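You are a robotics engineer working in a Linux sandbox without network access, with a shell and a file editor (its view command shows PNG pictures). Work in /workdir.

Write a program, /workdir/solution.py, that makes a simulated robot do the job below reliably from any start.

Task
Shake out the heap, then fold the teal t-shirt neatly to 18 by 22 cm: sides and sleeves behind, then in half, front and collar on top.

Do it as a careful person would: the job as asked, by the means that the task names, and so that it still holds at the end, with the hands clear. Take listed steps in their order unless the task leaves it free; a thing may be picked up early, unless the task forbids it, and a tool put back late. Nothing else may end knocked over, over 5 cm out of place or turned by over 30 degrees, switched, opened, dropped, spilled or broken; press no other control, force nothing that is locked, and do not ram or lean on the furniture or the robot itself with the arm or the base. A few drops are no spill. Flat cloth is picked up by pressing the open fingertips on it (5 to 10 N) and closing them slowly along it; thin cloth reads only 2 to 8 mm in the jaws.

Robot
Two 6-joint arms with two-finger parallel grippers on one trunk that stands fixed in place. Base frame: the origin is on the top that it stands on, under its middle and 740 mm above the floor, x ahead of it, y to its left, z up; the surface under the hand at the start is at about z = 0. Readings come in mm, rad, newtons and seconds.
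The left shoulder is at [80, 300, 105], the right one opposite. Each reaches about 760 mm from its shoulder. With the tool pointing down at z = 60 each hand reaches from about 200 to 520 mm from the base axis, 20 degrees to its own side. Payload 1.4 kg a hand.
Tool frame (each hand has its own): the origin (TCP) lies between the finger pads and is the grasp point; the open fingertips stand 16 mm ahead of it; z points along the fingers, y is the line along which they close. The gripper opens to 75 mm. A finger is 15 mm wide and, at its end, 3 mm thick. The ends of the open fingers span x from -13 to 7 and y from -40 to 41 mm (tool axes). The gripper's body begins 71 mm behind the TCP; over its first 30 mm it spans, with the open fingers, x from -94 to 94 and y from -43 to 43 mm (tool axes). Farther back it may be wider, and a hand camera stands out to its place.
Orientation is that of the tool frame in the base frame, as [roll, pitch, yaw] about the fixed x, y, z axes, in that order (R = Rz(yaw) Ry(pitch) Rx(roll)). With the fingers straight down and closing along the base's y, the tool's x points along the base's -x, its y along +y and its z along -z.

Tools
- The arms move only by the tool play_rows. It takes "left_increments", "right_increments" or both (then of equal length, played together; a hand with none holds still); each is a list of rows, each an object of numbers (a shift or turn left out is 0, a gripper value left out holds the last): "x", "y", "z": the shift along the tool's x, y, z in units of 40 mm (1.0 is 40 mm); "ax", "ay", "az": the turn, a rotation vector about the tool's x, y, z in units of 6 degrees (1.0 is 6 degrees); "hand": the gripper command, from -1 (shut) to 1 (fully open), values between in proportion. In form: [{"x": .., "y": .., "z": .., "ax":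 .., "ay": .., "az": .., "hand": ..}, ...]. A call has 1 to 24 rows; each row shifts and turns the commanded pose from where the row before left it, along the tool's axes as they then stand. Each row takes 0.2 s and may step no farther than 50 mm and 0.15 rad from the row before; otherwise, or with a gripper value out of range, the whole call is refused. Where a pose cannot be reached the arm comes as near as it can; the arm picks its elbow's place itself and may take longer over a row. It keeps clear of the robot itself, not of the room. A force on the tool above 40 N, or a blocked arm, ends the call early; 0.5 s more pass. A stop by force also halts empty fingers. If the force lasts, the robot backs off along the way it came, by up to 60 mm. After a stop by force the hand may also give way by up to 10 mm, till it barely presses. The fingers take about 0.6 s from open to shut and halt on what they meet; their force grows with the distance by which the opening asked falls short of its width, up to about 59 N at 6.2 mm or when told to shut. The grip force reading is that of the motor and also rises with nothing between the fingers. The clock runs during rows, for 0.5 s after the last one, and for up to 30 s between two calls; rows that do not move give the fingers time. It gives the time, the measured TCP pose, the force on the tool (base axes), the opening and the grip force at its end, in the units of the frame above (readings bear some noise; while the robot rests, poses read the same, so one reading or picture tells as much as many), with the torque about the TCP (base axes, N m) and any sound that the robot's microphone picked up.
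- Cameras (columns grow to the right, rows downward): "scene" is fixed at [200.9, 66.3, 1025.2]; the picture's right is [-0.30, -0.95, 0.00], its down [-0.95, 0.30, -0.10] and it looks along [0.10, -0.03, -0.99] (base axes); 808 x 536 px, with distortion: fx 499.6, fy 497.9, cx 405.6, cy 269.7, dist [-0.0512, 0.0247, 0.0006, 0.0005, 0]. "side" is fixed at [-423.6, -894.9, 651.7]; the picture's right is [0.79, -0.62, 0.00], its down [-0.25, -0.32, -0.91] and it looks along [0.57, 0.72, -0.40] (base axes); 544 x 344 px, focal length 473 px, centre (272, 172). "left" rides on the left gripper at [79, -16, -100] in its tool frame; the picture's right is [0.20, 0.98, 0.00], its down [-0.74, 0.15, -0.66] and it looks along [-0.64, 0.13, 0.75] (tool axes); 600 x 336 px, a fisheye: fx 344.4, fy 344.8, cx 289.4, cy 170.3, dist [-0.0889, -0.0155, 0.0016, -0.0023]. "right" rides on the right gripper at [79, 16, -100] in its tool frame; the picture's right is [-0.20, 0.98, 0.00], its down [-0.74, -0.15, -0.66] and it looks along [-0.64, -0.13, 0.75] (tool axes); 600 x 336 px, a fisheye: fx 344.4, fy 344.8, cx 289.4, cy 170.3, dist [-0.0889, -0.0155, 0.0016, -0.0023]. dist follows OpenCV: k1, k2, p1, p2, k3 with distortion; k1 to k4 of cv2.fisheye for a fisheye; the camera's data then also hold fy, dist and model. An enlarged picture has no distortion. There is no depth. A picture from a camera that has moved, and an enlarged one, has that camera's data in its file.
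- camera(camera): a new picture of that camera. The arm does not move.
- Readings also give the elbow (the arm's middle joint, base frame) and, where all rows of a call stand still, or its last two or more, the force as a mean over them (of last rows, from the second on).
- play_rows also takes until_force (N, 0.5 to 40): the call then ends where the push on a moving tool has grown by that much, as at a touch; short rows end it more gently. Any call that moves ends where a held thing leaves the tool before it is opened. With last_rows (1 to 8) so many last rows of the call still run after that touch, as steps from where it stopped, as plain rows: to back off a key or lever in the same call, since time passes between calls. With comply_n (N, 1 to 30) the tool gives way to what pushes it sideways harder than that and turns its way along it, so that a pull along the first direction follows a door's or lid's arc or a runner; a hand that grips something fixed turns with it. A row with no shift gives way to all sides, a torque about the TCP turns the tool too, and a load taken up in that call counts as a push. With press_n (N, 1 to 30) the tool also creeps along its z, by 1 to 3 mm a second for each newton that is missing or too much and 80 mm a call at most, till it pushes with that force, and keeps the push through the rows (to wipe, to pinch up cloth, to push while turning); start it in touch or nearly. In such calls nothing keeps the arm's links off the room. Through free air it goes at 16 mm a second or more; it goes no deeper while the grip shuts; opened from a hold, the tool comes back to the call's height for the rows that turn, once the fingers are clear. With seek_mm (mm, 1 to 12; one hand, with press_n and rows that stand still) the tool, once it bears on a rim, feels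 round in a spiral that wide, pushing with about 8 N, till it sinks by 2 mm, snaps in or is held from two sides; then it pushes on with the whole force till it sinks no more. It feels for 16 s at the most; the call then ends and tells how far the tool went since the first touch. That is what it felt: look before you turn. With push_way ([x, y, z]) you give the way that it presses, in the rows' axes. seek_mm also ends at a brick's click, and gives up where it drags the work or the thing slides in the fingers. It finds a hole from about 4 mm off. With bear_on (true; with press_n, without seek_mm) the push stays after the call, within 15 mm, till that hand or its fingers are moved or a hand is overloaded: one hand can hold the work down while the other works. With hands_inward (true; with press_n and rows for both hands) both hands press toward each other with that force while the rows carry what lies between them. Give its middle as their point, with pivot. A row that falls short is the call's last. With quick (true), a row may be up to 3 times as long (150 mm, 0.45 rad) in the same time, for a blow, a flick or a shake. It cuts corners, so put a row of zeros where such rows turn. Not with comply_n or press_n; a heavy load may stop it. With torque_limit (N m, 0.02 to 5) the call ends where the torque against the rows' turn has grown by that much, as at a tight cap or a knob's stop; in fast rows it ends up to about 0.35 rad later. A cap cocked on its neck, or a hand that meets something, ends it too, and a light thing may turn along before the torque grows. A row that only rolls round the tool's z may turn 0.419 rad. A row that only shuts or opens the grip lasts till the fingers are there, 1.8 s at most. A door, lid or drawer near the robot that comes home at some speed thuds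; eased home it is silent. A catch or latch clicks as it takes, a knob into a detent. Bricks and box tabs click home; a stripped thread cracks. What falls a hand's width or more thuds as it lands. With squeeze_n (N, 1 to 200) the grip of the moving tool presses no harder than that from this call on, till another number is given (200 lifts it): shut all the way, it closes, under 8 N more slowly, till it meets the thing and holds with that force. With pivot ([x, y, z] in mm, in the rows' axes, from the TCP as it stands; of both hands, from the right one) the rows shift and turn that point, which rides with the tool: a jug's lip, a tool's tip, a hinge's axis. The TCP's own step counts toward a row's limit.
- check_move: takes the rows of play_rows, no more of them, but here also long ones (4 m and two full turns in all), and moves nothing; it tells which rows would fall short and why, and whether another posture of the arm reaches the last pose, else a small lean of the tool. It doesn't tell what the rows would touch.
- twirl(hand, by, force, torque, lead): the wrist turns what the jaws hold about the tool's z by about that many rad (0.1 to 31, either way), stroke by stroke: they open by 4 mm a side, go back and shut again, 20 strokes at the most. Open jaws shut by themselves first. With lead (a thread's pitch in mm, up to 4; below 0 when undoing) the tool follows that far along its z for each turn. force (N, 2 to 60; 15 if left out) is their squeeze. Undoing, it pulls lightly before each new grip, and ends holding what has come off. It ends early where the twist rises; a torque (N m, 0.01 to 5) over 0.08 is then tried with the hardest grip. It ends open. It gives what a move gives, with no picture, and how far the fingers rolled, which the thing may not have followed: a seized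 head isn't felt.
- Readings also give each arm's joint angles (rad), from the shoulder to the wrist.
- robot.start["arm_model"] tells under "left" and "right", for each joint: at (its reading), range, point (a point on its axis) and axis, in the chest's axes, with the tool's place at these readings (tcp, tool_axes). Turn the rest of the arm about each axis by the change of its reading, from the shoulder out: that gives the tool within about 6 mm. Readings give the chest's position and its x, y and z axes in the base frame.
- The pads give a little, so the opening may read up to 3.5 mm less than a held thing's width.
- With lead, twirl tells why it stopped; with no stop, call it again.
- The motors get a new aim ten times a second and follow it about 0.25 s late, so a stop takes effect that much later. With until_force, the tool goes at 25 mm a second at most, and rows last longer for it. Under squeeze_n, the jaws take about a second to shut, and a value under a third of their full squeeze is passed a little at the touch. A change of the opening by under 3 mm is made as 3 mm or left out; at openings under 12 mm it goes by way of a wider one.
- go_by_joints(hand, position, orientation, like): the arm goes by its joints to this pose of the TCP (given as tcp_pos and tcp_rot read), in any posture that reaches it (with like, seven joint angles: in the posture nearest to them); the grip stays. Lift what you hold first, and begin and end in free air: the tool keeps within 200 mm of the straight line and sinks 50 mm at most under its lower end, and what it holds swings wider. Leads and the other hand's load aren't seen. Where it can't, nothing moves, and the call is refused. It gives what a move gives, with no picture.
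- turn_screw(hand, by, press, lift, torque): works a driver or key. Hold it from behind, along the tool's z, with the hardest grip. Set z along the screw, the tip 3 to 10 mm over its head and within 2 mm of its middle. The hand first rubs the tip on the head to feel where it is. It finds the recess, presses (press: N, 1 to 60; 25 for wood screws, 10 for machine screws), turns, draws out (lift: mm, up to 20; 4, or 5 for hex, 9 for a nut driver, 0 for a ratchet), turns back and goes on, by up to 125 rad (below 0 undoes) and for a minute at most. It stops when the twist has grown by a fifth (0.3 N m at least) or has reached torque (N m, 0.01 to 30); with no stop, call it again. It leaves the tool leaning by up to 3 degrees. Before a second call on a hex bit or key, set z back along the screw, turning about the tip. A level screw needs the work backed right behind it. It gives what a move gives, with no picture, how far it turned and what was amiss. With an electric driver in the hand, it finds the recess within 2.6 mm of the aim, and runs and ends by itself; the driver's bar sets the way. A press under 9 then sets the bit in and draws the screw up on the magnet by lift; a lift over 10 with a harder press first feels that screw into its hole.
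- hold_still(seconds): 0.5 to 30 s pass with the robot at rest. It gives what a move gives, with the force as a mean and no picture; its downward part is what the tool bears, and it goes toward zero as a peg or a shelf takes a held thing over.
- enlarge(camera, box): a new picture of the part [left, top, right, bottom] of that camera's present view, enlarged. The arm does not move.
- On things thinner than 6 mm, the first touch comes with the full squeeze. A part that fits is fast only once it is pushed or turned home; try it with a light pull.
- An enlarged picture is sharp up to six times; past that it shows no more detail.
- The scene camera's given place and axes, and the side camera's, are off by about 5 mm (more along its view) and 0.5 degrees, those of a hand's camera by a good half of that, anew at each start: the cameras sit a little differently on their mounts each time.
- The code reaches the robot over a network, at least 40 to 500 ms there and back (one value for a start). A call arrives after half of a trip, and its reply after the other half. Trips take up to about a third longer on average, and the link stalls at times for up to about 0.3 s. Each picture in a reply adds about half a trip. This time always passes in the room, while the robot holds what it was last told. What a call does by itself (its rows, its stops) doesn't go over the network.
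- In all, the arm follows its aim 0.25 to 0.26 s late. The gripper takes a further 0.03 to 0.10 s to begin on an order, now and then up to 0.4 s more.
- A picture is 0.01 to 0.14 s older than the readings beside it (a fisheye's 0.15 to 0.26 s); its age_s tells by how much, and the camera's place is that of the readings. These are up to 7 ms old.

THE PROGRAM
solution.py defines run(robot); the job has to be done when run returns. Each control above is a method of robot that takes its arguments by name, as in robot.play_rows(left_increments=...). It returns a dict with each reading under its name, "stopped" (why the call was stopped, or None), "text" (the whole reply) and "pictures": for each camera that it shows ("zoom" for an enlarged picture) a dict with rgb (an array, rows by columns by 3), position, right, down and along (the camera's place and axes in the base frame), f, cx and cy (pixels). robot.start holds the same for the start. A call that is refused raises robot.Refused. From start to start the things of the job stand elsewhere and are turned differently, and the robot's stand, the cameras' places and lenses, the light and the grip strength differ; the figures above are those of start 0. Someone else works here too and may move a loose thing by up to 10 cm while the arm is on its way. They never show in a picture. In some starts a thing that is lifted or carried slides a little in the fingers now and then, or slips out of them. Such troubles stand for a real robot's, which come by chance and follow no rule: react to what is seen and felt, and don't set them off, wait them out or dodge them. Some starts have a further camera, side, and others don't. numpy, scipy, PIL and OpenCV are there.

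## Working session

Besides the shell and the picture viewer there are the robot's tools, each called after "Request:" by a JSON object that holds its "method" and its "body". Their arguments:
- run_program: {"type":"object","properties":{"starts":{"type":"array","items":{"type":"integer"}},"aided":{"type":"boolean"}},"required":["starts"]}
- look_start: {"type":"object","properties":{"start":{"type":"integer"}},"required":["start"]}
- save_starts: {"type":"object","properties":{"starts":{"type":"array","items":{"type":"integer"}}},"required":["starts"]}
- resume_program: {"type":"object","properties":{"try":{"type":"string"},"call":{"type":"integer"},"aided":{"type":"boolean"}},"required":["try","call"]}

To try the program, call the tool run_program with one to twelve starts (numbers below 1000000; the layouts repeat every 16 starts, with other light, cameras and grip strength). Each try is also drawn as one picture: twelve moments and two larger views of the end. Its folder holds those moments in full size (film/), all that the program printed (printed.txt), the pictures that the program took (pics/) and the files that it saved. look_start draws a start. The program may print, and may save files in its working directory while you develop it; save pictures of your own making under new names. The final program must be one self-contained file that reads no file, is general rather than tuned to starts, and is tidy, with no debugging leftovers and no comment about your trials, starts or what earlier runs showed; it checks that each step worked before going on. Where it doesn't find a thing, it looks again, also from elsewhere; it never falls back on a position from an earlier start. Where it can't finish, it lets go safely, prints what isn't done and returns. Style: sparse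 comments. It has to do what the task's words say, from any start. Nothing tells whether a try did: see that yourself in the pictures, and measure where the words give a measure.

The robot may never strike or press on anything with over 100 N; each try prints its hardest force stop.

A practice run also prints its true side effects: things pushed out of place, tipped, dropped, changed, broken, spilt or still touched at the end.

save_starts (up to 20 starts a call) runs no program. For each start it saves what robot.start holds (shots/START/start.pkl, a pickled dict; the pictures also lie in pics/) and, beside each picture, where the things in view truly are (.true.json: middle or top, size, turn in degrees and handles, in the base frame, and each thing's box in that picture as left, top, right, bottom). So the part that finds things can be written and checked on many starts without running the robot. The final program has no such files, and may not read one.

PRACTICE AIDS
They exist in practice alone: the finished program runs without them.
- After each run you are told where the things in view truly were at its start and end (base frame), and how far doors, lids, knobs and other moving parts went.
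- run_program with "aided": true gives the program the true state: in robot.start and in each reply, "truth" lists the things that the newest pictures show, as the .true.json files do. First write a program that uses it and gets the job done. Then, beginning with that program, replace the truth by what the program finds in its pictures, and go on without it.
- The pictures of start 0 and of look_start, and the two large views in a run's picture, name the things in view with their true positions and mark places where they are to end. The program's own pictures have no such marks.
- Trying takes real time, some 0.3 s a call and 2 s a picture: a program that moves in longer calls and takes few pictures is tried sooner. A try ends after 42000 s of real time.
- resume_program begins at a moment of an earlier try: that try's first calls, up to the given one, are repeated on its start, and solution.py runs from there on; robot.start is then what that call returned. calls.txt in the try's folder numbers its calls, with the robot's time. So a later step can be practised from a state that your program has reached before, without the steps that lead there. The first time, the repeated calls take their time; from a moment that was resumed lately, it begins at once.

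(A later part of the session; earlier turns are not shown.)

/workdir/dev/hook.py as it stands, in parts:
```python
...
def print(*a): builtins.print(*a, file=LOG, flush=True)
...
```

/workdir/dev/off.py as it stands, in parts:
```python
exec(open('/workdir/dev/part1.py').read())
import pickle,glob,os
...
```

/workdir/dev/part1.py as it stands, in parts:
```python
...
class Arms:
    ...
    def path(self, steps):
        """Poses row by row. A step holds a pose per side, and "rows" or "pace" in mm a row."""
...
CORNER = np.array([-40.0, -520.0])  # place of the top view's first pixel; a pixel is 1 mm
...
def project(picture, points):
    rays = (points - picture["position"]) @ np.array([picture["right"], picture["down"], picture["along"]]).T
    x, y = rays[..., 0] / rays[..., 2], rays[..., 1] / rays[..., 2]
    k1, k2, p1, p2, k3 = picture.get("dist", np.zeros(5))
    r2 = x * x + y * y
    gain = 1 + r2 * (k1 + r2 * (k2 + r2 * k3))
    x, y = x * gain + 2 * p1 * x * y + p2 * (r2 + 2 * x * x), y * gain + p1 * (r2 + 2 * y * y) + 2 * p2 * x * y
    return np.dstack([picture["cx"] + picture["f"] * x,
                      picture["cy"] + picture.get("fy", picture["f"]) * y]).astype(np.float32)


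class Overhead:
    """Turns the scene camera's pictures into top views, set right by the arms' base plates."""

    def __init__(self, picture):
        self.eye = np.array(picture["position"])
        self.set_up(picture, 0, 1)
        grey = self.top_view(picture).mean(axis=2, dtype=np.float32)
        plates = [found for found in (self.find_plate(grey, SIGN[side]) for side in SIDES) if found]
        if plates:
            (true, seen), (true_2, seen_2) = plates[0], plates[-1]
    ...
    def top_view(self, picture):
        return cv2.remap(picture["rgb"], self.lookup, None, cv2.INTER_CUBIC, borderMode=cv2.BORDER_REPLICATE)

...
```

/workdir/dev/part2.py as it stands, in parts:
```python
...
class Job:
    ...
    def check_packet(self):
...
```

```bash
cd /workdir; cat > /tmp/cov.py <<'E'
import pickle,os,glob
exec(open('/workdir/dev/part1.py').read())
ims=[]
def load(n):
    if os.path.exists(f'shots/{n}/start.pkl'): return pickle.load(open(f'shots/{n}/start.pkl','rb'))['pictures']['scene']
    return pickle.load(open(sorted(glob.glob(f'runs/027_start{n}/v01*.pkl'))[0],'rb'))['scene']
for n in sorted(map(int,os.listdir('shots')))+[18,19]:
    p=load(n); o=Overhead(p); top=o.top_view(p)*o.covered[...,None]
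    xm=min(520,o.table_edge)
    sub=o.covered[100:int(xm)+40,520-230:520+230]
    print(n,n%16,o.table_edge,np.round(p['position']),'covered %.3f'%sub.mean())
    im=np.ascontiguousarray(top[::-1,::-1,::-1]); 
    cv2.rectangle(im,(520-230,700-40-int(xm)),(520+230,700-100),(0,0,255),3); cv2.putText(im,str(n),(20,80),0,3,(0,0,255),5)
    ims.append(cv2.resize(im,None,fx=.25,fy=.25,interpolation=cv2.INTER_AREA))
ims+=[ims[0]*0]*(-len(ims)%8)
cv2.imwrite('/tmp/a.png',np.vstack([np.hstack(ims[i:i+8]) for i in range(0,len(ims),8)]))
E
python3 /tmp/cov.py
```

```text
0 0 545.0 [ 201.   66. 1025.] covered 1.000
1 1 595.0 [  96.   47. 1003.] covered 1.000
2 2 399.0 [ 217.  -88. 1034.] covered 1.000
3 3 547.0 [  79.  -30. 1020.] covered 1.000
4 4 595.0 [ 55. 123. 991.] covered 1.000
5 5 547.0 [ 117.  -60. 1021.] covered 1.000
6 6 590.0 [ 330. -174.  986.] covered 1.000
7 7 589.0 [  44. -222.  965.] covered 0.995
8 8 596.0 [ 142.   59. 1010.] covered 1.000
9 9 591.0 [ 298.  -29. 1004.] covered 1.000
10 10 547.0 [-37.  92. 989.] covered 1.000
11 11 547.0 [ 132.  114. 1023.] covered 1.000
12 12 591.0 [ 220.  -71. 1011.] covered 1.000
13 13 591.0 [ 276.   69. 1011.] covered 1.000
14 14 592.0 [ 53. -50. 992.] covered 1.000
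15 15 590.0 [-54. 146. 950.] covered 0.975
32 0 541.0 [ 290.  131. 1011.] covered 1.000
33 1 595.0 [ 108.  -28. 1007.] covered 1.000
34 2 397.0 [ 259.   38. 1034.] covered 1.000
35 3 546.0 [  58.  121. 1009.] covered 1.000
36 4 589.0 [ 263. -181.  993.] covered 1.000
37 5 541.0 [ 114. -150. 1009.] covered 0.999
38 6 591.0 [ 303.   70. 1006.] covered 1.000
39 7 593.0 [-24.  54. 978.] covered 1.000
40 8 591.0 [ 206. -104. 1008.] covered 1.000
41 9 595.0 [-54.  80. 955.] covered 1.000
42 10 541.0 [ 247.  135. 1012.] covered 1.000
43 11 545.0 [ 127.  106. 1021.] covered 1.000
44 12 593.0 [ 116.  -15. 1008.] covered 1.000
45 13 591.0 [ 274.  -98. 1008.] covered 1.000
46 14 595.0 [ 64. -69. 995.] covered 1.000
47 15 591.0 [225. 179. 991.] covered 1.000
50 2 430.0 [  98.   41. 1036.] covered 1.000
66 2 398.0 [ 316.   64. 1024.] covered 1.000
82 2 414.0 [  62. -108. 1026.] covered 1.000
98 2 409.0 [  43.  -64. 1028.] covered 1.000
18 2 398.0 [457.  94. 983.] covered 0.930
19 3 545.0 [-118.  -89.  965.] covered 1.000
```

View /tmp/a.png

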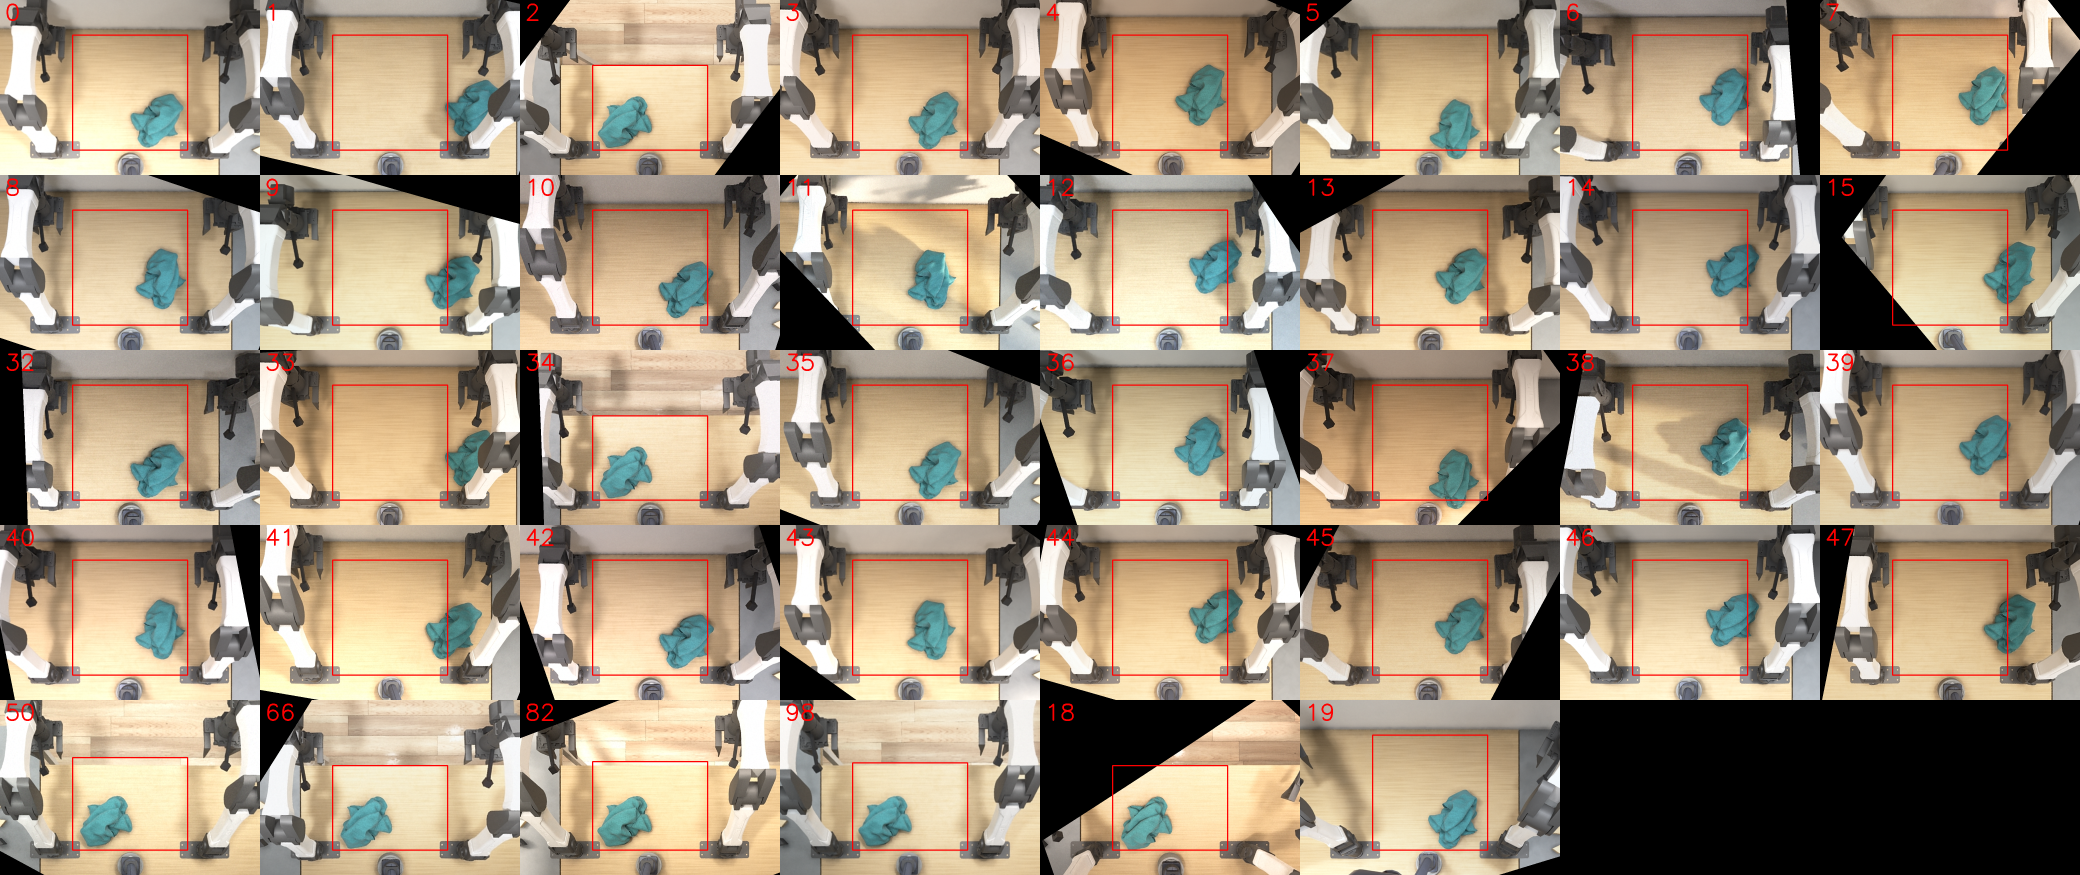

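```bash
cd /workdir; cat > /tmp/edge.py <<'E'
import pickle,os,glob
exec(open('/workdir/dev/part1.py').read())
np.set_printoptions(precision=2,suppress=True,linewidth=220)
ims=[]
def load(n):
    if os.path.exists(f'shots/{n}/start.pkl'): return pickle.load(open(f'shots/{n}/start.pkl','rb'))['pictures']['scene']
    return pickle.load(open(sorted(glob.glob(f'runs/027_start{n}/v01*.pkl'))[0],'rb'))['scene']
for n in sorted(map(int,os.listdir('shots')))+[18,19]:
    p=load(n); o=Overhead(p); top=o.top_view(p)
    strip = np.s_[:, int(-170 - CORNER[1]):int(170 - CORNER[1])]
    shade = np.log(cv2.GaussianBlur(top, (0, 0), 1.0)[strip] + 20.0)
    change = np.linalg.norm(np.median(shade[6:] - shade[:-6], axis=1), axis=1)
    x = np.arange(len(change)) + 3 + CORNER[0]
    if n%16==2:
        print(n,change[(x>385)&(x<440)][::2], 'before', change[(x>330)&(x<385)].max())
        ims.append(cv2.resize(np.ascontiguousarray(top[::-1,::-1,::-1][140:330,120:920]),None,fx=1.2,fy=1.2))
    else: print(n,'max before wall %.3f'%change[(x>330)&(x<o.table_edge-15)].max(), 'at wall %.2f'%change[abs(x-o.table_edge)<8].max())
ims+=[ims[0]*0]*(-len(ims)%2)
cv2.imwrite('/tmp/a.png',np.vstack([np.hstack(ims[i:i+2]) for i in range(0,len(ims),2)]))
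E
python3 /tmp/edge.py
```

```text
0 max before wall 0.093 at wall 0.37
1 max before wall 0.070 at wall 0.31
2 [0.02 0.02 0.01 0.01 0.05 0.34 0.67 0.44 0.07 0.28 0.11 0.06 0.08 0.09 0.1  0.09 0.09 0.07 0.06 0.05 0.04 0.03 0.01 0.   0.   0.02 0.04] before 0.03356359288221686
3 max before wall 0.088 at wall 0.33
4 max before wall 0.081 at wall 0.30
5 max before wall 0.089 at wall 0.31
6 max before wall 0.080 at wall 0.69
7 max before wall 0.083 at wall 0.30
8 max before wall 0.073 at wall 0.35
9 max before wall 0.070 at wall 0.64
10 max before wall 0.090 at wall 0.32
11 max before wall 0.080 at wall 0.45
12 max before wall 0.082 at wall 0.40
13 max before wall 0.084 at wall 0.46
14 max before wall 0.095 at wall 0.26
15 max before wall 0.083 at wall 0.27
32 max before wall 0.089 at wall 0.58
33 max before wall 0.089 at wall 0.36
34 [0.01 0.01 0.01 0.02 0.2  0.5  0.57 0.38 0.08 0.01 0.02 0.02 0.01 0.08 0.19 0.01 0.16 0.27 0.13 0.1  0.12 0.12 0.13 0.12 0.11 0.09 0.08] before 0.03189027690721174
35 max before wall 0.075 at wall 0.31
36 max before wall 0.080 at wall 0.59
37 max before wall 0.088 at wall 0.47
38 max before wall 0.085 at wall 0.54
39 max before wall 0.075 at wall 0.25
40 max before wall 0.080 at wall 0.32
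41 max before wall 0.074 at wall 0.27
42 max before wall 0.089 at wall 0.52
43 max before wall 0.082 at wall 0.38
44 max before wall 0.077 at wall 0.37
45 max before wall 0.076 at wall 0.49
46 max before wall 0.085 at wall 0.27
47 max before wall 0.080 at wall 0.50
50 [0.02 0.01 0.   0.02 0.03 0.06 0.04 0.03 0.02 0.01 0.01 0.01 0.01 0.02 0.02 0.02 0.   0.02 0.03 0.01 0.15 0.33 0.27 0.06 0.09 0.08 0.05] before 0.031994303297375064
66 [0.01 0.   0.01 0.02 0.12 0.32 0.35 0.2  0.04 0.02 0.01 0.02 0.02 0.01 0.01 0.02 0.02 0.04 0.03 0.02 0.01 0.01 0.03 0.18 0.13 0.07 0.25] before 0.02950767001979599
82 [0.02 0.01 0.01 0.01 0.03 0.11 0.15 0.11 0.04 0.02 0.01 0.   0.1  0.26 0.2  0.07 0.1  0.05 0.04 0.04 0.05 0.03 0.02 0.02 0.01 0.03 0.06] before 0.032221050737219765
98 [0.02 0.01 0.01 0.01 0.04 0.08 0.08 0.05 0.02 0.1  0.3  0.31 0.15 0.05 0.08 0.06 0.04 0.04 0.04 0.03 0.02 0.01 0.01 0.06 0.09 0.08 0.03] before 0.027587367622916026
18 [0.01 0.01 0.01 0.02 0.12 0.43 0.48 0.33 0.03 0.03 0.03 0.02 0.01 0.21 0.01 0.02 0.25 0.04 0.02 0.03 0.02 0.03 0.03 0.03 0.03 0.02 0.03] before 0.029015020537319233
19 max before wall 0.089 at wall 0.23
```

View /tmp/a.png

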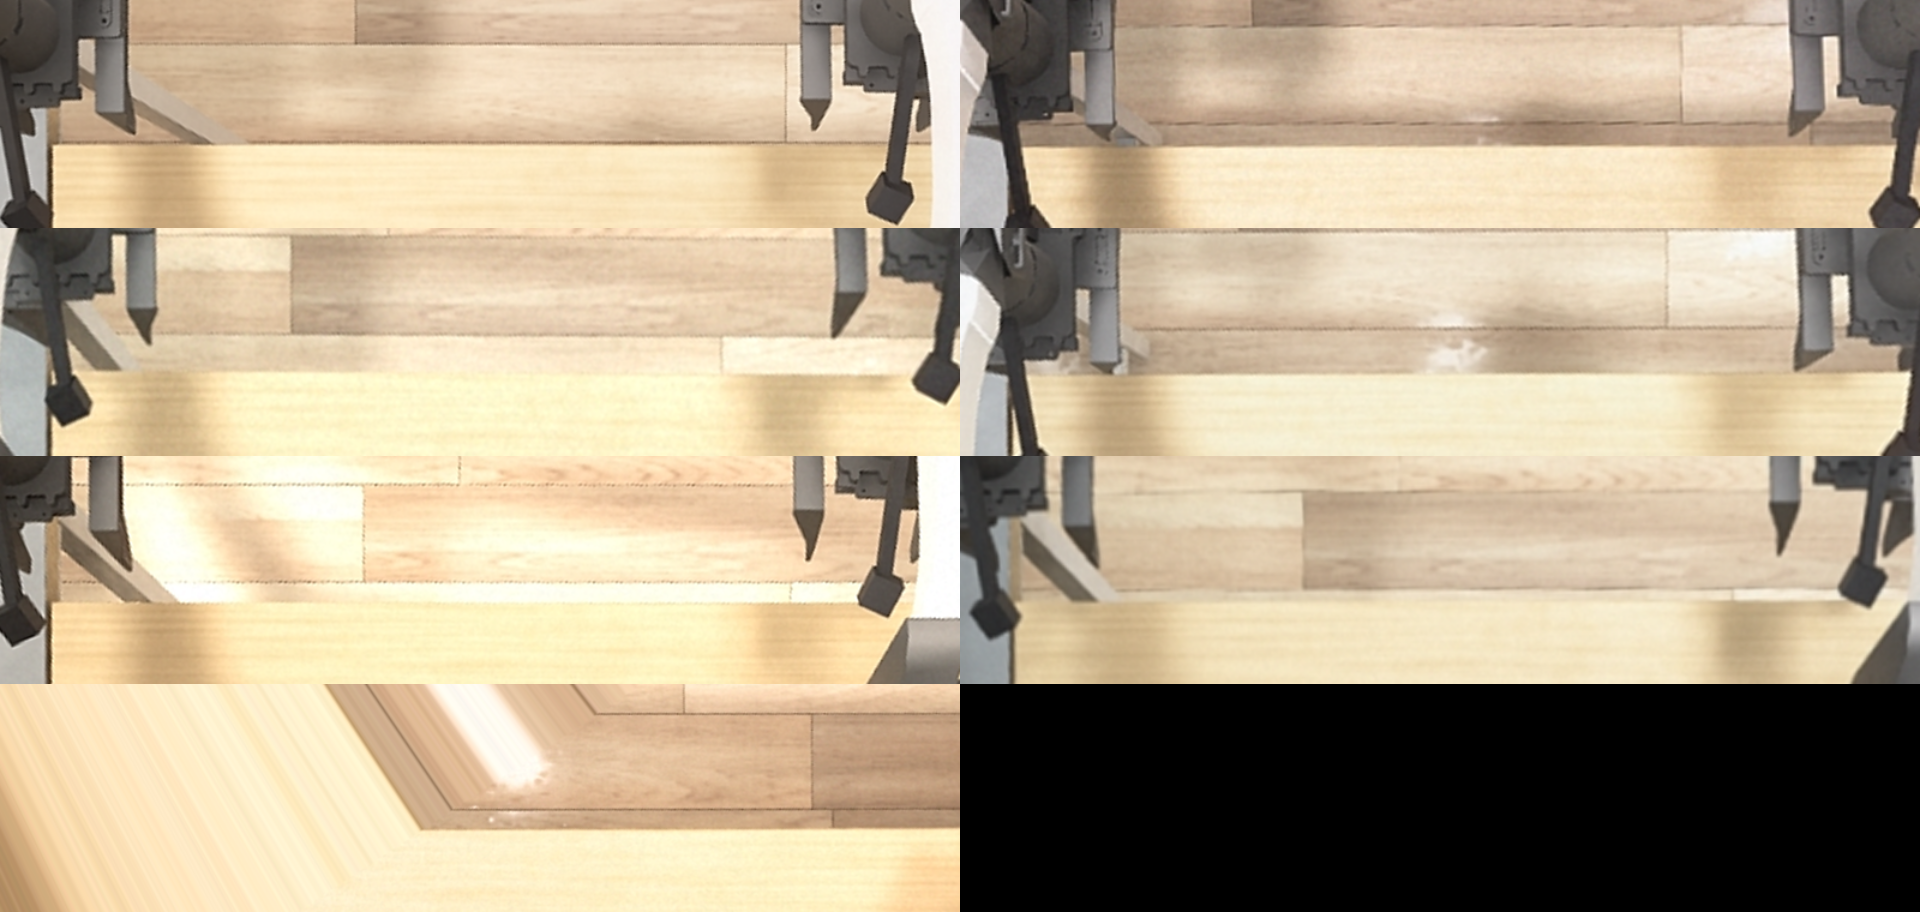

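```bash
cd /workdir; cat > /tmp/edge.py <<'E'
import pickle,os,glob
exec(open('/workdir/dev/part1.py').read())
np.set_printoptions(precision=3,suppress=True,linewidth=220)
def load(n):
    if os.path.exists(f'shots/{n}/start.pkl'): return pickle.load(open(f'shots/{n}/start.pkl','rb'))['pictures']['scene']
    return pickle.load(open(sorted(glob.glob(f'runs/027_start{n}/v01*.pkl'))[0],'rb'))['scene']
for n in sorted(map(int,os.listdir('shots')))+[18,19]:
    p=load(n); o=Overhead(p); top=o.top_view(p)
    strip = np.s_[:, int(-170 - CORNER[1]):int(170 - CORNER[1])]
    shade = np.log(cv2.GaussianBlur(np.float32(top), (0, 0), 1.0)[strip] + 20.0)
    d=np.median(shade[6:] - shade[:-6], axis=1)
    # what is left after the table's own way of getting lighter and darker
    x = np.arange(len(d)) + 3 + CORNER[0]
    e=398 if n%16==2 else o.table_edge
    hue=np.median((shade[6:] - shade[:-6])@[0,-1,1],axis=1)
    hue2=np.median((shade[6:] - shade[:-6])@[-1,0,1],axis=1)
    hue3=np.median((shade[6:] - shade[:-6])@[0,-1.25,1],axis=1)
    pre=(x>330)&(x<e-12); at_=abs(x-e)<7
    print(n,n%16,*['| %.3f %.3f'%(abs(h[pre]).max(),abs(h[at_]).max()) for h in (hue,hue2,hue3)], '| %.3f %.3f'%(np.linalg.norm(d,axis=1)[pre].max(),np.linalg.norm(d,axis=1)[at_].max()))
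E
python3 /tmp/edge.py
```

```text
0 0 | 0.006 0.125 | 0.012 0.195 | 0.017 0.117 | 0.103 0.372
1 1 | 0.007 0.159 | 0.011 0.246 | 0.014 0.149 | 0.098 0.307
2 2 | 0.011 0.036 | 0.020 0.128 | 0.007 0.074 | 0.033 0.666
3 3 | 0.009 0.133 | 0.017 0.207 | 0.013 0.116 | 0.104 0.331
4 4 | 0.009 0.154 | 0.022 0.243 | 0.017 0.148 | 0.107 0.297
5 5 | 0.007 0.141 | 0.011 0.219 | 0.020 0.138 | 0.108 0.308
6 6 | 0.008 0.135 | 0.012 0.219 | 0.014 0.172 | 0.079 0.687
7 7 | 0.011 0.169 | 0.021 0.261 | 0.016 0.163 | 0.083 0.298
8 8 | 0.010 0.155 | 0.014 0.244 | 0.015 0.147 | 0.097 0.352
9 9 | 0.006 0.145 | 0.012 0.231 | 0.011 0.189 | 0.069 0.637
10 10 | 0.010 0.155 | 0.013 0.244 | 0.018 0.136 | 0.114 0.321
11 11 | 0.012 0.150 | 0.021 0.232 | 0.014 0.120 | 0.087 0.450
12 12 | 0.008 0.139 | 0.013 0.222 | 0.012 0.162 | 0.082 0.401
13 13 | 0.010 0.140 | 0.018 0.222 | 0.013 0.162 | 0.083 0.465
14 14 | 0.007 0.146 | 0.010 0.232 | 0.017 0.141 | 0.101 0.265
15 15 | 0.009 0.162 | 0.015 0.253 | 0.015 0.148 | 0.097 0.270
32 0 | 0.008 0.127 | 0.012 0.203 | 0.014 0.138 | 0.088 0.580
33 1 | 0.008 0.165 | 0.014 0.258 | 0.013 0.159 | 0.094 0.360
34 2 | 0.013 0.032 | 0.019 0.094 | 0.008 0.079 | 0.031 0.570
35 3 | 0.009 0.151 | 0.014 0.235 | 0.014 0.137 | 0.107 0.313
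36 4 | 0.008 0.157 | 0.016 0.246 | 0.013 0.198 | 0.080 0.593
37 5 | 0.008 0.156 | 0.014 0.244 | 0.013 0.162 | 0.087 0.467
38 6 | 0.014 0.126 | 0.020 0.199 | 0.012 0.135 | 0.086 0.537
39 7 | 0.008 0.150 | 0.015 0.234 | 0.014 0.142 | 0.090 0.248
40 8 | 0.009 0.146 | 0.015 0.231 | 0.013 0.168 | 0.080 0.324
41 9 | 0.010 0.152 | 0.013 0.235 | 0.014 0.140 | 0.096 0.273
42 10 | 0.007 0.134 | 0.011 0.215 | 0.012 0.146 | 0.089 0.520
43 11 | 0.007 0.143 | 0.013 0.224 | 0.017 0.133 | 0.117 0.376
44 12 | 0.007 0.160 | 0.013 0.254 | 0.015 0.146 | 0.102 0.368
45 13 | 0.006 0.138 | 0.014 0.228 | 0.013 0.162 | 0.078 0.491
46 14 | 0.007 0.153 | 0.012 0.238 | 0.016 0.152 | 0.104 0.272
47 15 | 0.008 0.144 | 0.014 0.226 | 0.012 0.146 | 0.081 0.493
50 2 | 0.009 0.040 | 0.024 0.024 | 0.006 0.051 | 0.030 0.056
66 2 | 0.012 0.031 | 0.020 0.085 | 0.009 0.046 | 0.030 0.359
82 2 | 0.012 0.115 | 0.025 0.139 | 0.008 0.107 | 0.031 0.151
98 2 | 0.010 0.030 | 0.015 0.028 | 0.006 0.038 | 0.028 0.100
18 2 | 0.014 0.054 | 0.025 0.155 | 0.012 0.059 | 0.027 0.485
19 3 | 0.009 0.154 | 0.013 0.237 | 0.014 0.150 | 0.104 0.231
```

```bash
cd /workdir; sed -n '/^class SideFold/,/^class HalfFold/p' dev/part1_v4.py | sed -n 8,50p; head -1 runs/026_start4/log.txt; for d in runs/026_start{4,7,8,11,13} runs/027_start{13,15,10,5}; do echo == $d; sed -n '/flat?/,$p' $d/log.txt | grep -E "^frame|crease|edge|fold_side l|folded" | grep -v "e\[.*o7[45]" | sed 's/np.float64//g' | cut -c1-170; done
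```

```text
    # Depths of the two pinches, and tilt of the crossing hand, whose outer finger has to scrape the table.
    PINCHES = (5, 8, -5), (11, 7, -12), (16, 13, 2)

    def __init__(self, arms, view, frame, side, posture):
        self.arms, self.frame, self.side, self.helper = arms, frame, side, OTHER[side]
        near, self.lean, self.toward = posture
        self.station = {side: frame.length - 125, self.helper: near}
        edge = {hand: frame.reach(view, side, s) for hand, s in self.station.items()}
        self.grips = [self.step({hand: (edge[hand] - depth, 0) for hand, depth in zip((side, self.helper), depths)}, tilt / 45, 36)
                      for *depths, tilt in self.PINCHES]

        # The second crease makes up for the first. The bunched sleeve takes up some cloth.
        opposite = straight(*frame.side(view, self.helper, frame.length - 45), most=115)
        line = {hand: np.clip(STRIP_WIDTH - opposite(s), 80, 96) if opposite(s) > 50 else STRIP_WIDTH / 2
                for hand, s in self.station.items()}
        print("   edge", edge, "line", line)
        self.arcs = {side: swing(edge[side] - 13, line[side] + V["wide"][0], 25, 9),
                     self.helper: swing(edge[self.helper] - 13, min(line[self.helper], 90) + V["wide"][1], V["low"], 9)}
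        self.end = {hand: arc[-1] for hand, arc in self.arcs.items()}

    def step(self, places, share=1, gap=None, **pace):
        sign, turn = SIGN[self.side], spin(UP * angle(self.frame.along))
        axes = {self.side: spin([sign * 0.14 * share, 0, 0]) @ mirrored_axes(self.side, self.toward, 12, 0),
                self.helper: spin([0, np.radians(self.lean), 0]) @ mirrored_axes(self.helper, -90, 45 * share, -90)}
        return dict({hand: self.arms.like(hand, at(self.frame.world(self.station[hand], v * sign), z), turn @ axes[hand], gap)
                     for hand, (v, z) in places.items()}, **pace)

    def carry(self):
        return [self.step({hand: self.arcs[hand][row] for hand in SIDES}, (row + 1) / 9) for row in range(9)]

    def leave(self):
        """The fingers open a little and slide out inward, clear of the layer below."""
        sleeve, hem = self.end[self.side], self.end[self.helper]
        return [self.step(self.end, gap=V["gap"]),
                self.step({self.side: sleeve + (-35, 0), self.helper: hem + V["wipe"]}, pace=15),
                self.step({self.side: (sleeve[0] + 10, 100), self.helper: (-100, 90)})]


class HalfFold:
began 02:46:57 /workdir/runs/026_start4 {'wide': (21, -1), 'low': 28, 'gap': 28, 'wipe': (-28, 6), 'long': 19}
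== runs/026_start4
frame [83.55  2.5 ] [1.   0.01] 424.0538412091197
   edge {'left': (193.2327607640084), 'right': (154.09933083068276)} line {'left': 88.0, 'right': 88.0}
#49 [92.5|2579] fold_side l [377  50  28] e[-4  2  3] F[-3  3  0] o2.6 f55 t5 | r [125  45  25] e[ 1  2 -3] F[ 2  3 -1] o2.9 f55 t42
frame [70.95 11.79] [ 1.   -0.01] 435.6665604843742
   crease left [75. 77. 80. 83. 85. 86. 87. 87. 86. 86. 86. 86. 88. 89. 89. 88.]
   edge {'right': (180.497453314903), 'left': (152.38843949003015)} line {'right': (88.27309429076395), 'left': (94.47451380637392)}
#59 [105.1|2833] fold_side l [113 -37  26] e[ 1 -2 -2] F[ 1 -3  0] o3.0 f56 t-42 | r [377 -49  29] e[-4 -2  4] F[0 0 0] o2.7 f55 t-5
frame [66.47  2.07] [1.   0.01] 437.27773817331285
   crease left [77. 78. 81. 85. 86. 88. 88. 87. 87. 86. 86. 86. 86. 87. 88. 86.]
   crease right [88. 87. 83. 85. 85. 85. 86. 86. 86. 86. 85. 85. 87. 89. 90. 88.]
folded 187.7480010986328 231.08299255371094 0.9529940636053833 4624 71.7007670809734
== runs/026_start7
frame [79.1   4.01] [1.   0.05] 423.0750931639822
   edge {'left': (177.49990506410413), 'right': (154.27549349169072)} line {'left': 88.0, 'right': 88.0}
#49 [101.5|2393] fold_side l [368  82  27] e[-4  3  2] F[-1  2 -1] o2.8 f55 t5 | r [122  48  25] e[ 1  1 -3] F[ 2  3 -1] o2.2 f55 t42
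frame [69.6  10.54] [1.   0.04] 431.590785675506
   crease left [78. 80. 84. 88. 88. 89. 90. 92. 93. 93. 93. 94. 95. 96. 98. 96.]
   edge {'right': (195.84244690430043), 'left': (152.05859569933904)} line {'right': (80.39775222235265), 'left': (91.49253475761189)}
#59 [116.3|2670] fold_side l [115 -36  25] e[ 2 -1 -3] F[ 2 -2  0] o2.8 f55 t-42 | r [372  -4  28] e[-4 -2  3] F[-3 -3  0] o1.9 f55 t-5
frame [65.    9.81] [1.   0.05] 430.53062329492684
   crease left [70. 72. 77. 81. 81. 82. 83. 85. 86. 87. 87. 88. 90. 90. 92. 90.]
   crease right [79. 78. 78. 80. 80. 80. 83. 86. 86. 86. 86. 88. 91. 92. 92. 95.]
folded 190.9828643798828 231.97500610351562 0.9417367560090588 3633 64.0
== runs/026_start8
frame [81.34  4.23] [1.   0.03] 429.1858233297659
   edge {'left': (195.2027949751677), 'right': (154.82352457828983)} line {'left': 88.0, 'right': 88.0}
#48 [91.3|2604] fold_side l [379  54  27] e[-5  2  2] F[0 0 0] o1.7 f58 t5 | r [122  46  24] e[ 2  1 -4] F[ 0  2 -1] o2.4 f58 t42
frame [70.44 17.2 ] [1. 0.] 436.5926686803988
   crease left [ 80.  82.  85.  87.  88.  89.  90.  90.  92.  93.  94.  94.  96.  97. 100. 100.]
   edge {'right': (181.4113956464738), 'left': (152.24042790363237)} line {'right': (80.0), 'left': (92.70781919076363)}
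#58 [102.4|2812] fold_side l [117 -31  26] e[ 2 -1 -2] F[ 1 -2  0] o2.0 f58 t-42 | r [377 -23  28] e[-4 -3  3] F[-1 -2  0] o2.0 f58 t-5
frame [72.24  8.87] [1.   0.02] 433.9893424269835
   crease left [83. 84. 86. 88. 88. 89. 89. 90. 90. 91. 91. 93. 94. 94. 96. 95.]
   crease right [78. 82. 84. 85. 89. 90. 91. 91. 92. 92. 92. 93. 94. 95. 91. 87.]
folded 198.2344512939453 238.6511993408203 0.9318121904251041 3067 63.788713735268246
== runs/026_start11
frame [65.32  3.32] [ 1.   -0.01] 429.23248731815806
   edge {'left': (204.55686633198025), 'right': (158.19711373995466)} line {'left': 88.0, 'right': 88.0}
#55 [103.2|2718] fold_side l [366  32  27] e[-4  1  2] F[-1  2  0] o2.5 f58 t6 | r [108  40  22] e[ 6  1 -6] F[1 2 0] o2.2 f57 t42
frame [57.82 13.27] [ 1.   -0.02] 431.20676936948877
   crease left [85. 87. 88. 89. 89. 89. 90. 89. 90. 90. 91. 91. 92. 94. 95. 90.]
   edge {'right': (180.52536148141365), 'left': (155.38361680685986)} line {'right': (83.2523964759773), 'left': (89.22310158447085)}
#65 [114.7|2924] fold_side l [104 -35  27] e[ 3 -5 -1] F[ 1 -2  0] o2.2 f57 t-43 | r [361 -43  25] e[ 0 -3  0] F[-3 -2 -1] o2.2 f57 t-5
frame [54.99 21.55] [ 1.   -0.04] 430.286252678991
   crease left [78. 80. 81. 82. 83. 84. 84. 84. 85. 85. 86. 86. 87. 89. 91. 84.]
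   crease right [79. 80. 79. 81. 83. 83. 84. 85. 85. 84. 84. 85. 89. 89. 89. 88.]
folded 195.2947235107422 238.43362426757812 0.9271160483183968 2789 56.32051136131489
== runs/026_start13
frame [84.78  5.35] [ 1.   -0.03] 427.9158157441589
   edge {'left': (201.9202932248691), 'right': (153.9439196005511)} line {'left': 88.0, 'right': 88.0}
#49 [92.7|2289] fold_side l [384  30  27] e[-4  1  2] F[-3  3 -1] o2.0 f53 t5 | r [133  45  25] e[ 2  0 -3] F[3 3 0] o2.9 f53 t42
frame [79.08 13.06] [ 1.   -0.05] 432.1336003741659
   crease left [73. 74. 76. 79. 81. 82. 83. 84. 85. 86. 86. 87. 89. 90. 91. 91.]
   edge {'right': (176.8006585561132), 'left': (146.840822382148)} line {'right': (87.12778024267676), 'left': (96.0)}
#59 [109.7|2709] fold_side l [124 -48  32] e[ 4 -5  4] F[ 0 -1  2] o4.2 f14 t-43 | r [378 -62  27] e[-4 -3  2] F[-4 -3 -1] o2.2 f53 t-5
frame [79.85 48.27] [ 0.99 -0.16] 425.5164186816828
   crease left [61. 64. 67. 71. 74. 76. 79. 81. 83. 85. 86. 89. 92. 94. 96.]
    raise Setback(f"the {side} side is not folded straight")
<run_path>.Setback: the left side is not folded straight
== runs/027_start13
frame [85.88  2.85] [ 1.   -0.02] 430.29057131995864
   edge {'left': (197.33136812974413), 'right': (144.80482277705966)} line {'left': 88.0, 'right': 88.0}
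#49 [95.7|1927] fold_side l [388  29  29] e[-3  0  4] F[-3  4 -2] o2.0 f53 t5 | r [133  50  25] e[ 2  1 -3] F[1 2 0] o3.3 f53 t42
frame [79.17  8.63] [ 1.   -0.02] 430.0572594772694
   crease left [ 70.  72.  76.  79.  82.  85.  86.  87.  88.  88.  89.  88.  94.  97. 101. 103.]
   edge {'right': (175.0461316949099), 'left': (144.8268347641475)} line {'right': (81.8059412987578), 'left': (92.0)}
#58 [108.2|2133] fold_side l [125 -43  31] e[ 3 -3  3] F[ 1 -1  1] o2.6 f54 t-43 | r [379 -40  29] e[-3 -2  4] F[-4 -3 -1] o2.6 f53 t-5
frame [80.74 16.75] [ 1.   -0.02] 427.5855427438395
   crease left [73. 80. 87. 91. 92. 94. 93. 92. 91. 91. 89. 89. 90. 91. 91.]
   crease right [94. 90. 82. 77. 87. 88. 90. 90. 90. 90. 89. 90. 90. 92. 92.]
folded 199.65147399902344 228.86715698242188 0.9206090117233322 4796 72.12489168102785
== runs/027_start15
frame [79.89 -3.42] [1.   0.03] 428.0810998597518
   edge {'left': (202.71928004479693), 'right': (155.1661472114395)} line {'left': 88.0, 'right': 88.0}
#49 [110.4|2247] fold_side l [379  32  29] e[-3 -1  4] F[-3  3 -1] o2.0 f50 t5 | r [119  46  25] e[ 1 -1 -3] F[ 1  1 -1] o3.7 f50 t42
frame [70.41  0.28] [1.   0.04] 431.8740266719951
   crease left [82. 82. 83. 85. 87. 89. 90. 90. 91. 91. 90. 90. 89. 88. 85. 82.]
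   edge {'right': (186.97362975070527), 'left': (146.4186986327584)} line {'right': (86.523202349986), 'left': (90.06156758761416)}
#58 [124.1|2435] fold_side l [120 -49  28] e[ 2 -2  0] F[ 1 -3  0] o2.4 f50 t-42 | r [375 -29  26] e[-3 -2  1] F[-4 -4 -1] o1.9 f50 t-5
frame [69.07 -9.53] [1.   0.05] 429.1203249372681
   crease left [82. 81. 83. 85. 87. 87. 88. 89. 90. 90. 89. 88. 88. 88. 86.]
   crease right [84. 84. 83. 85. 87. 87. 88. 88. 89. 88. 86. 86. 88. 91. 91.]
folded 187.9625244140625 231.0476531982422 0.9716935696148249 4366 63.0317380372777
== runs/027_start10
frame [66.81 -9.04] [1.   0.08] 432.8029731446559
   edge {'left': (182.83589886592716), 'right': (150.15246595672582)} line {'left': 88.0, 'right': 88.0}
#72 [158.7|3585] fold_side l [365  64  27] e[-5  2  2] F[-2  2 -1] o2.9 f47 t5 | r [107  47  22] e[ 1  0 -6] F[2 1 0] o2.0 f52 t42
frame [60.2  -8.61] [1.   0.09] 436.7811747286769
   crease left [90. 93. 96. 97. 96. 94. 94. 95. 94. 91. 88. 85. 81. 81. 80. 78.]
   edge {'right': (201.5702870622538), 'left': (146.47427050425165)} line {'right': (91.3708971071122), 'left': (80.0)}
#81 [172.1|3729] fold_side l [108 -49  26] e[ 3 -2 -2] F[ 0 -2  0] o2.3 f52 t-42 | r [370 -19  28] e[-3 -3  3] F[-2 -2 -1] o2.2 f52 t-5
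frame [ 56.7  -12.88] [1.   0.07] 437.45415290405384
   crease left [87. 91. 93. 93. 93. 93. 95. 96. 95. 94. 91. 89. 88. 88. 87. 87.]
   crease right [ 90. 102.  91.  93.  94.  93.  92.  92.  90.  90.  88.  88.  89.  91.  89.  86.]
folded 200.25559997558594 224.0548858642578 0.9708202186465918 5385 64.0
== runs/027_start5
frame [67.22  3.41] [1.   0.01] 430.1414321648824
   edge {'left': (188.53364859136713), 'right': (150.9677980012192)} line {'left': 88.0, 'right': 88.0}
#74 [160.4|3410] fold_side l [369  50  26] e[-2  2  1] F[-3  2 -1] o3.0 f54 t5 | r [111  60  26] e[ 1  2 -2] F[1 1 0] o1.8 f54 t42
frame [61.84  5.23] [1.   0.01] 434.4754112249605
   crease left [87. 94. 74. 73. 74. 73. 73. 73. 74. 73. 72. 72. 71. 71. 71. 69.]
   edge {'right': (186.45117873002894), 'left': (149.74856901768814)} line {'right': (92.0), 'left': (92.0)}
#83 [173.1|3565] fold_side l [107 -49  26] e[ 3 -2 -2] F[ 1 -2 -1] o2.2 f54 t-42 | r [367 -44  29] e[-4 -3  4] F[0 1 0] o2.6 f54 t-5
frame [58. -6.] [1. 0.] 431.0
   crease left [ 94. 100.  81.  82.  81.  81.  81.  82.  83.  82.  82.  82.  81.  82.  82.  80.]
   crease right [85. 85. 83. 81. 81. 82. 82. 82. 81. 81. 81. 82. 84. 85. 86. 86.]
folded 189.0 228.0 0.8985426529286178 3795 69.0
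```

```bash
cd /workdir; python3 dev/top.py /tmp/a.png 4 $(for d in runs/026_start{4,7,8,13} ; do ls $d/v*_fold_in_half.pkl | head -1; done) $(for d in runs/026_start{4,7,8,13} ; do ls $d/v*.pkl | tail -1; done)
```

```text
ls: cannot access 'runs/026_start13/v*_fold_in_half.pkl': No such file or directory
```

View /tmp/a.png

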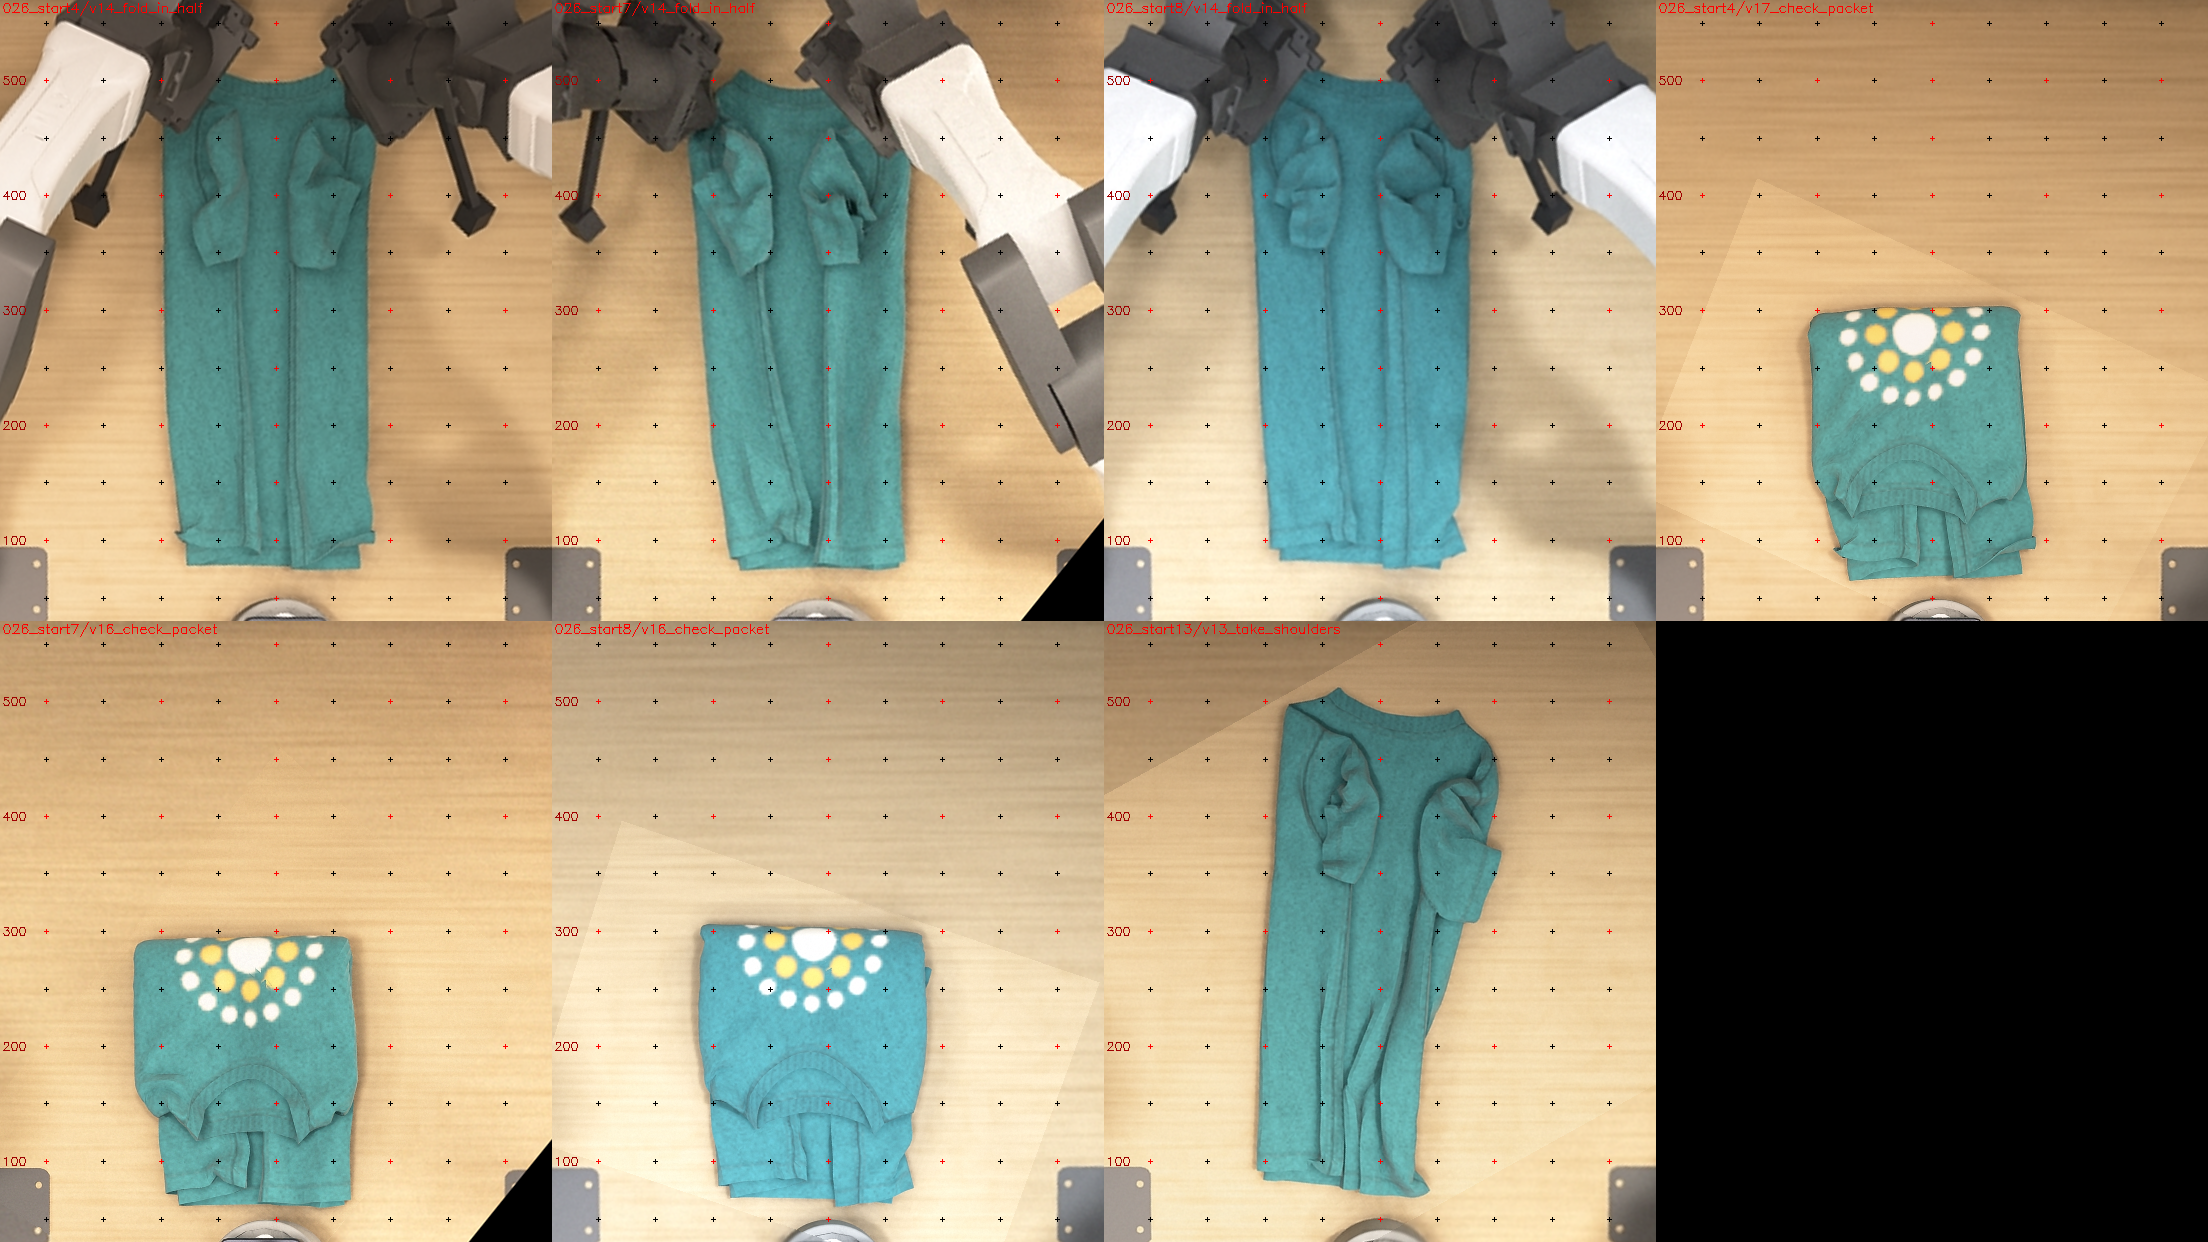

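```bash
cd /workdir; python3 - <<'E'
import pickle,glob,numpy as np
for f in sorted(glob.glob('runs/02[67]_*/v*check_packet.pkl')):
    t=pickle.load(open(f,'rb'))['truth']; c=np.array(t['corners'])[:,:2]
    print(f[5:17],np.round([np.linalg.norm(c[i]-c[(i+1)%4]) for i in range(4)]),{k:v for k,v in t.items() if k not in('corners','own_corners','box','name')})
E
cat dev/fake.py | head -70
```

```text
026_start11/ [231. 180. 234. 146.] {'centre': [201.0, 22.0, 15.0], 'top_z': 45.0, 'lies_open': 0.29, 'neck': [133.0, 39.0, 20.0]}
026_start4/v [150. 221. 179. 228.] {'centre': [209.0, 13.0, 15.0], 'top_z': 42.0, 'lies_open': 0.28, 'neck': [131.0, 21.0, 16.0]}
026_start7/v [160. 224. 184. 215.] {'centre': [204.0, 23.0, 14.0], 'top_z': 40.0, 'lies_open': 0.29, 'neck': [126.0, 23.0, 15.0]}
026_start8/v [217. 186. 224. 169.] {'centre': [213.0, 14.0, 15.0], 'top_z': 44.0, 'lies_open': 0.29, 'neck': [143.0, 11.0, 7.0]}
027_start10/ [173. 218. 180. 207.] {'centre': [189.0, -9.0, 15.0], 'top_z': 41.0, 'lies_open': 0.29, 'neck': [100.0, 5.0, 7.0]}
027_start13/ [150. 215. 187. 223.] {'centre': [210.0, 14.0, 15.0], 'top_z': 41.0, 'lies_open': 0.29, 'neck': [128.0, 14.0, 14.0]}
027_start15/ [176. 221. 181. 219.] {'centre': [194.0, 4.0, 14.0], 'top_z': 41.0, 'lies_open': 0.28, 'neck': [110.0, 0.0, 9.0]}
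027_start5/v [170. 217. 166. 227.] {'centre': [201.0, -11.0, 14.0], 'top_z': 41.0, 'lies_open': 0.27, 'neck': [119.0, 8.0, 7.0]}
"""kinematic stand-in: catches coding errors and unreachable rows before a slow run"""
import sys,os,pickle,runpy,numpy as np,tempfile,json
sys.path.insert(0,'/workdir/dev')
from lib0 import ik,Rot
class Fake:
    class Refused(Exception): pass
    def __init__(s,no):
        s.start=pickle.load(open(f'/workdir/shots/{no}/start.pkl','rb')); s.tr=json.load(open(f'/workdir/shots/{no}/pics/000_scene.true.json'))['things']; s.start['truth']=s.tr
        s.p={k:np.array(s.start[k+'_tcp_pos']) for k in('left','right')}; s.R={k:Rot.from_euler('xyz',s.start[k+'_tcp_rot']).as_matrix() for k in s.p}; s.t=0; s.g={k:75 for k in s.p}
    def reply(s):
        r={'stopped':None,'text':'clock','clock':s.t,'pictures':{},'truth':s.tr}
        for k in s.p: r.update({k+'_tcp_pos':list(s.p[k]),k+'_tcp_rot':list(Rot.from_matrix(s.R[k]).as_euler('xyz')),k+'_force':[0,0,0],k+'_opening':s.g[k],k+'_finger_force':0})
        return r
    def play_rows(s,quick=False,**kw):
        for k in s.p:
            rows=kw.get(k+'_increments')
            if not rows: continue
            assert len(rows)<=24; n=len(rows)
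            for row in rows:
                d=np.array([row.get(a,0) for a in 'xyz'])*40; w=np.radians(6)*np.array([row.get(a,0) for a in('ax','ay','az')])
                f=3 if quick else 1
                assert np.linalg.norm(d)<=50*f and np.linalg.norm(w)<=0.15*f,(d,w); assert abs(row.get('hand',0))<=1
                s.p[k]=s.p[k]+s.R[k]@d; s.R[k]=s.R[k]@Rot.from_rotvec(w).as_matrix()
                if 'hand' in row: s.g[k]=max(4,(row['hand']+1)*37.5)
                m,q,pt=ik(k,s.p[k],s.R[k])
                if m<0: print('   FAKE unreachable',k,np.round(s.p[k]),np.round(q,2),round(m,2))
        s.t+=0.2*n+0.7; return s.reply()
    def check_move(s,**kw):
        assert all(len(v)<=24 for v in kw.values() if isinstance(v,list)); return s.reply()
    def hold_still(s,seconds): s.t+=seconds; return s.reply()
    def camera(s,camera): r=s.reply(); r['pictures'][camera]=s.start['pictures'][camera]; s.t+=.3; return r
    def enlarge(s,camera,box): r=s.reply(); r['pictures']['zoom']=s.start['pictures'][camera]; s.t+=.3; return r
if __name__=='__main__':
    for no in map(int,sys.argv[1:]):
        d=f'/tmp/fake/x_start{no}'; os.makedirs(d,exist_ok=True); os.chdir(d)
        runpy.run_path('/workdir/solution.py')['run'](Fake(no%16))
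```

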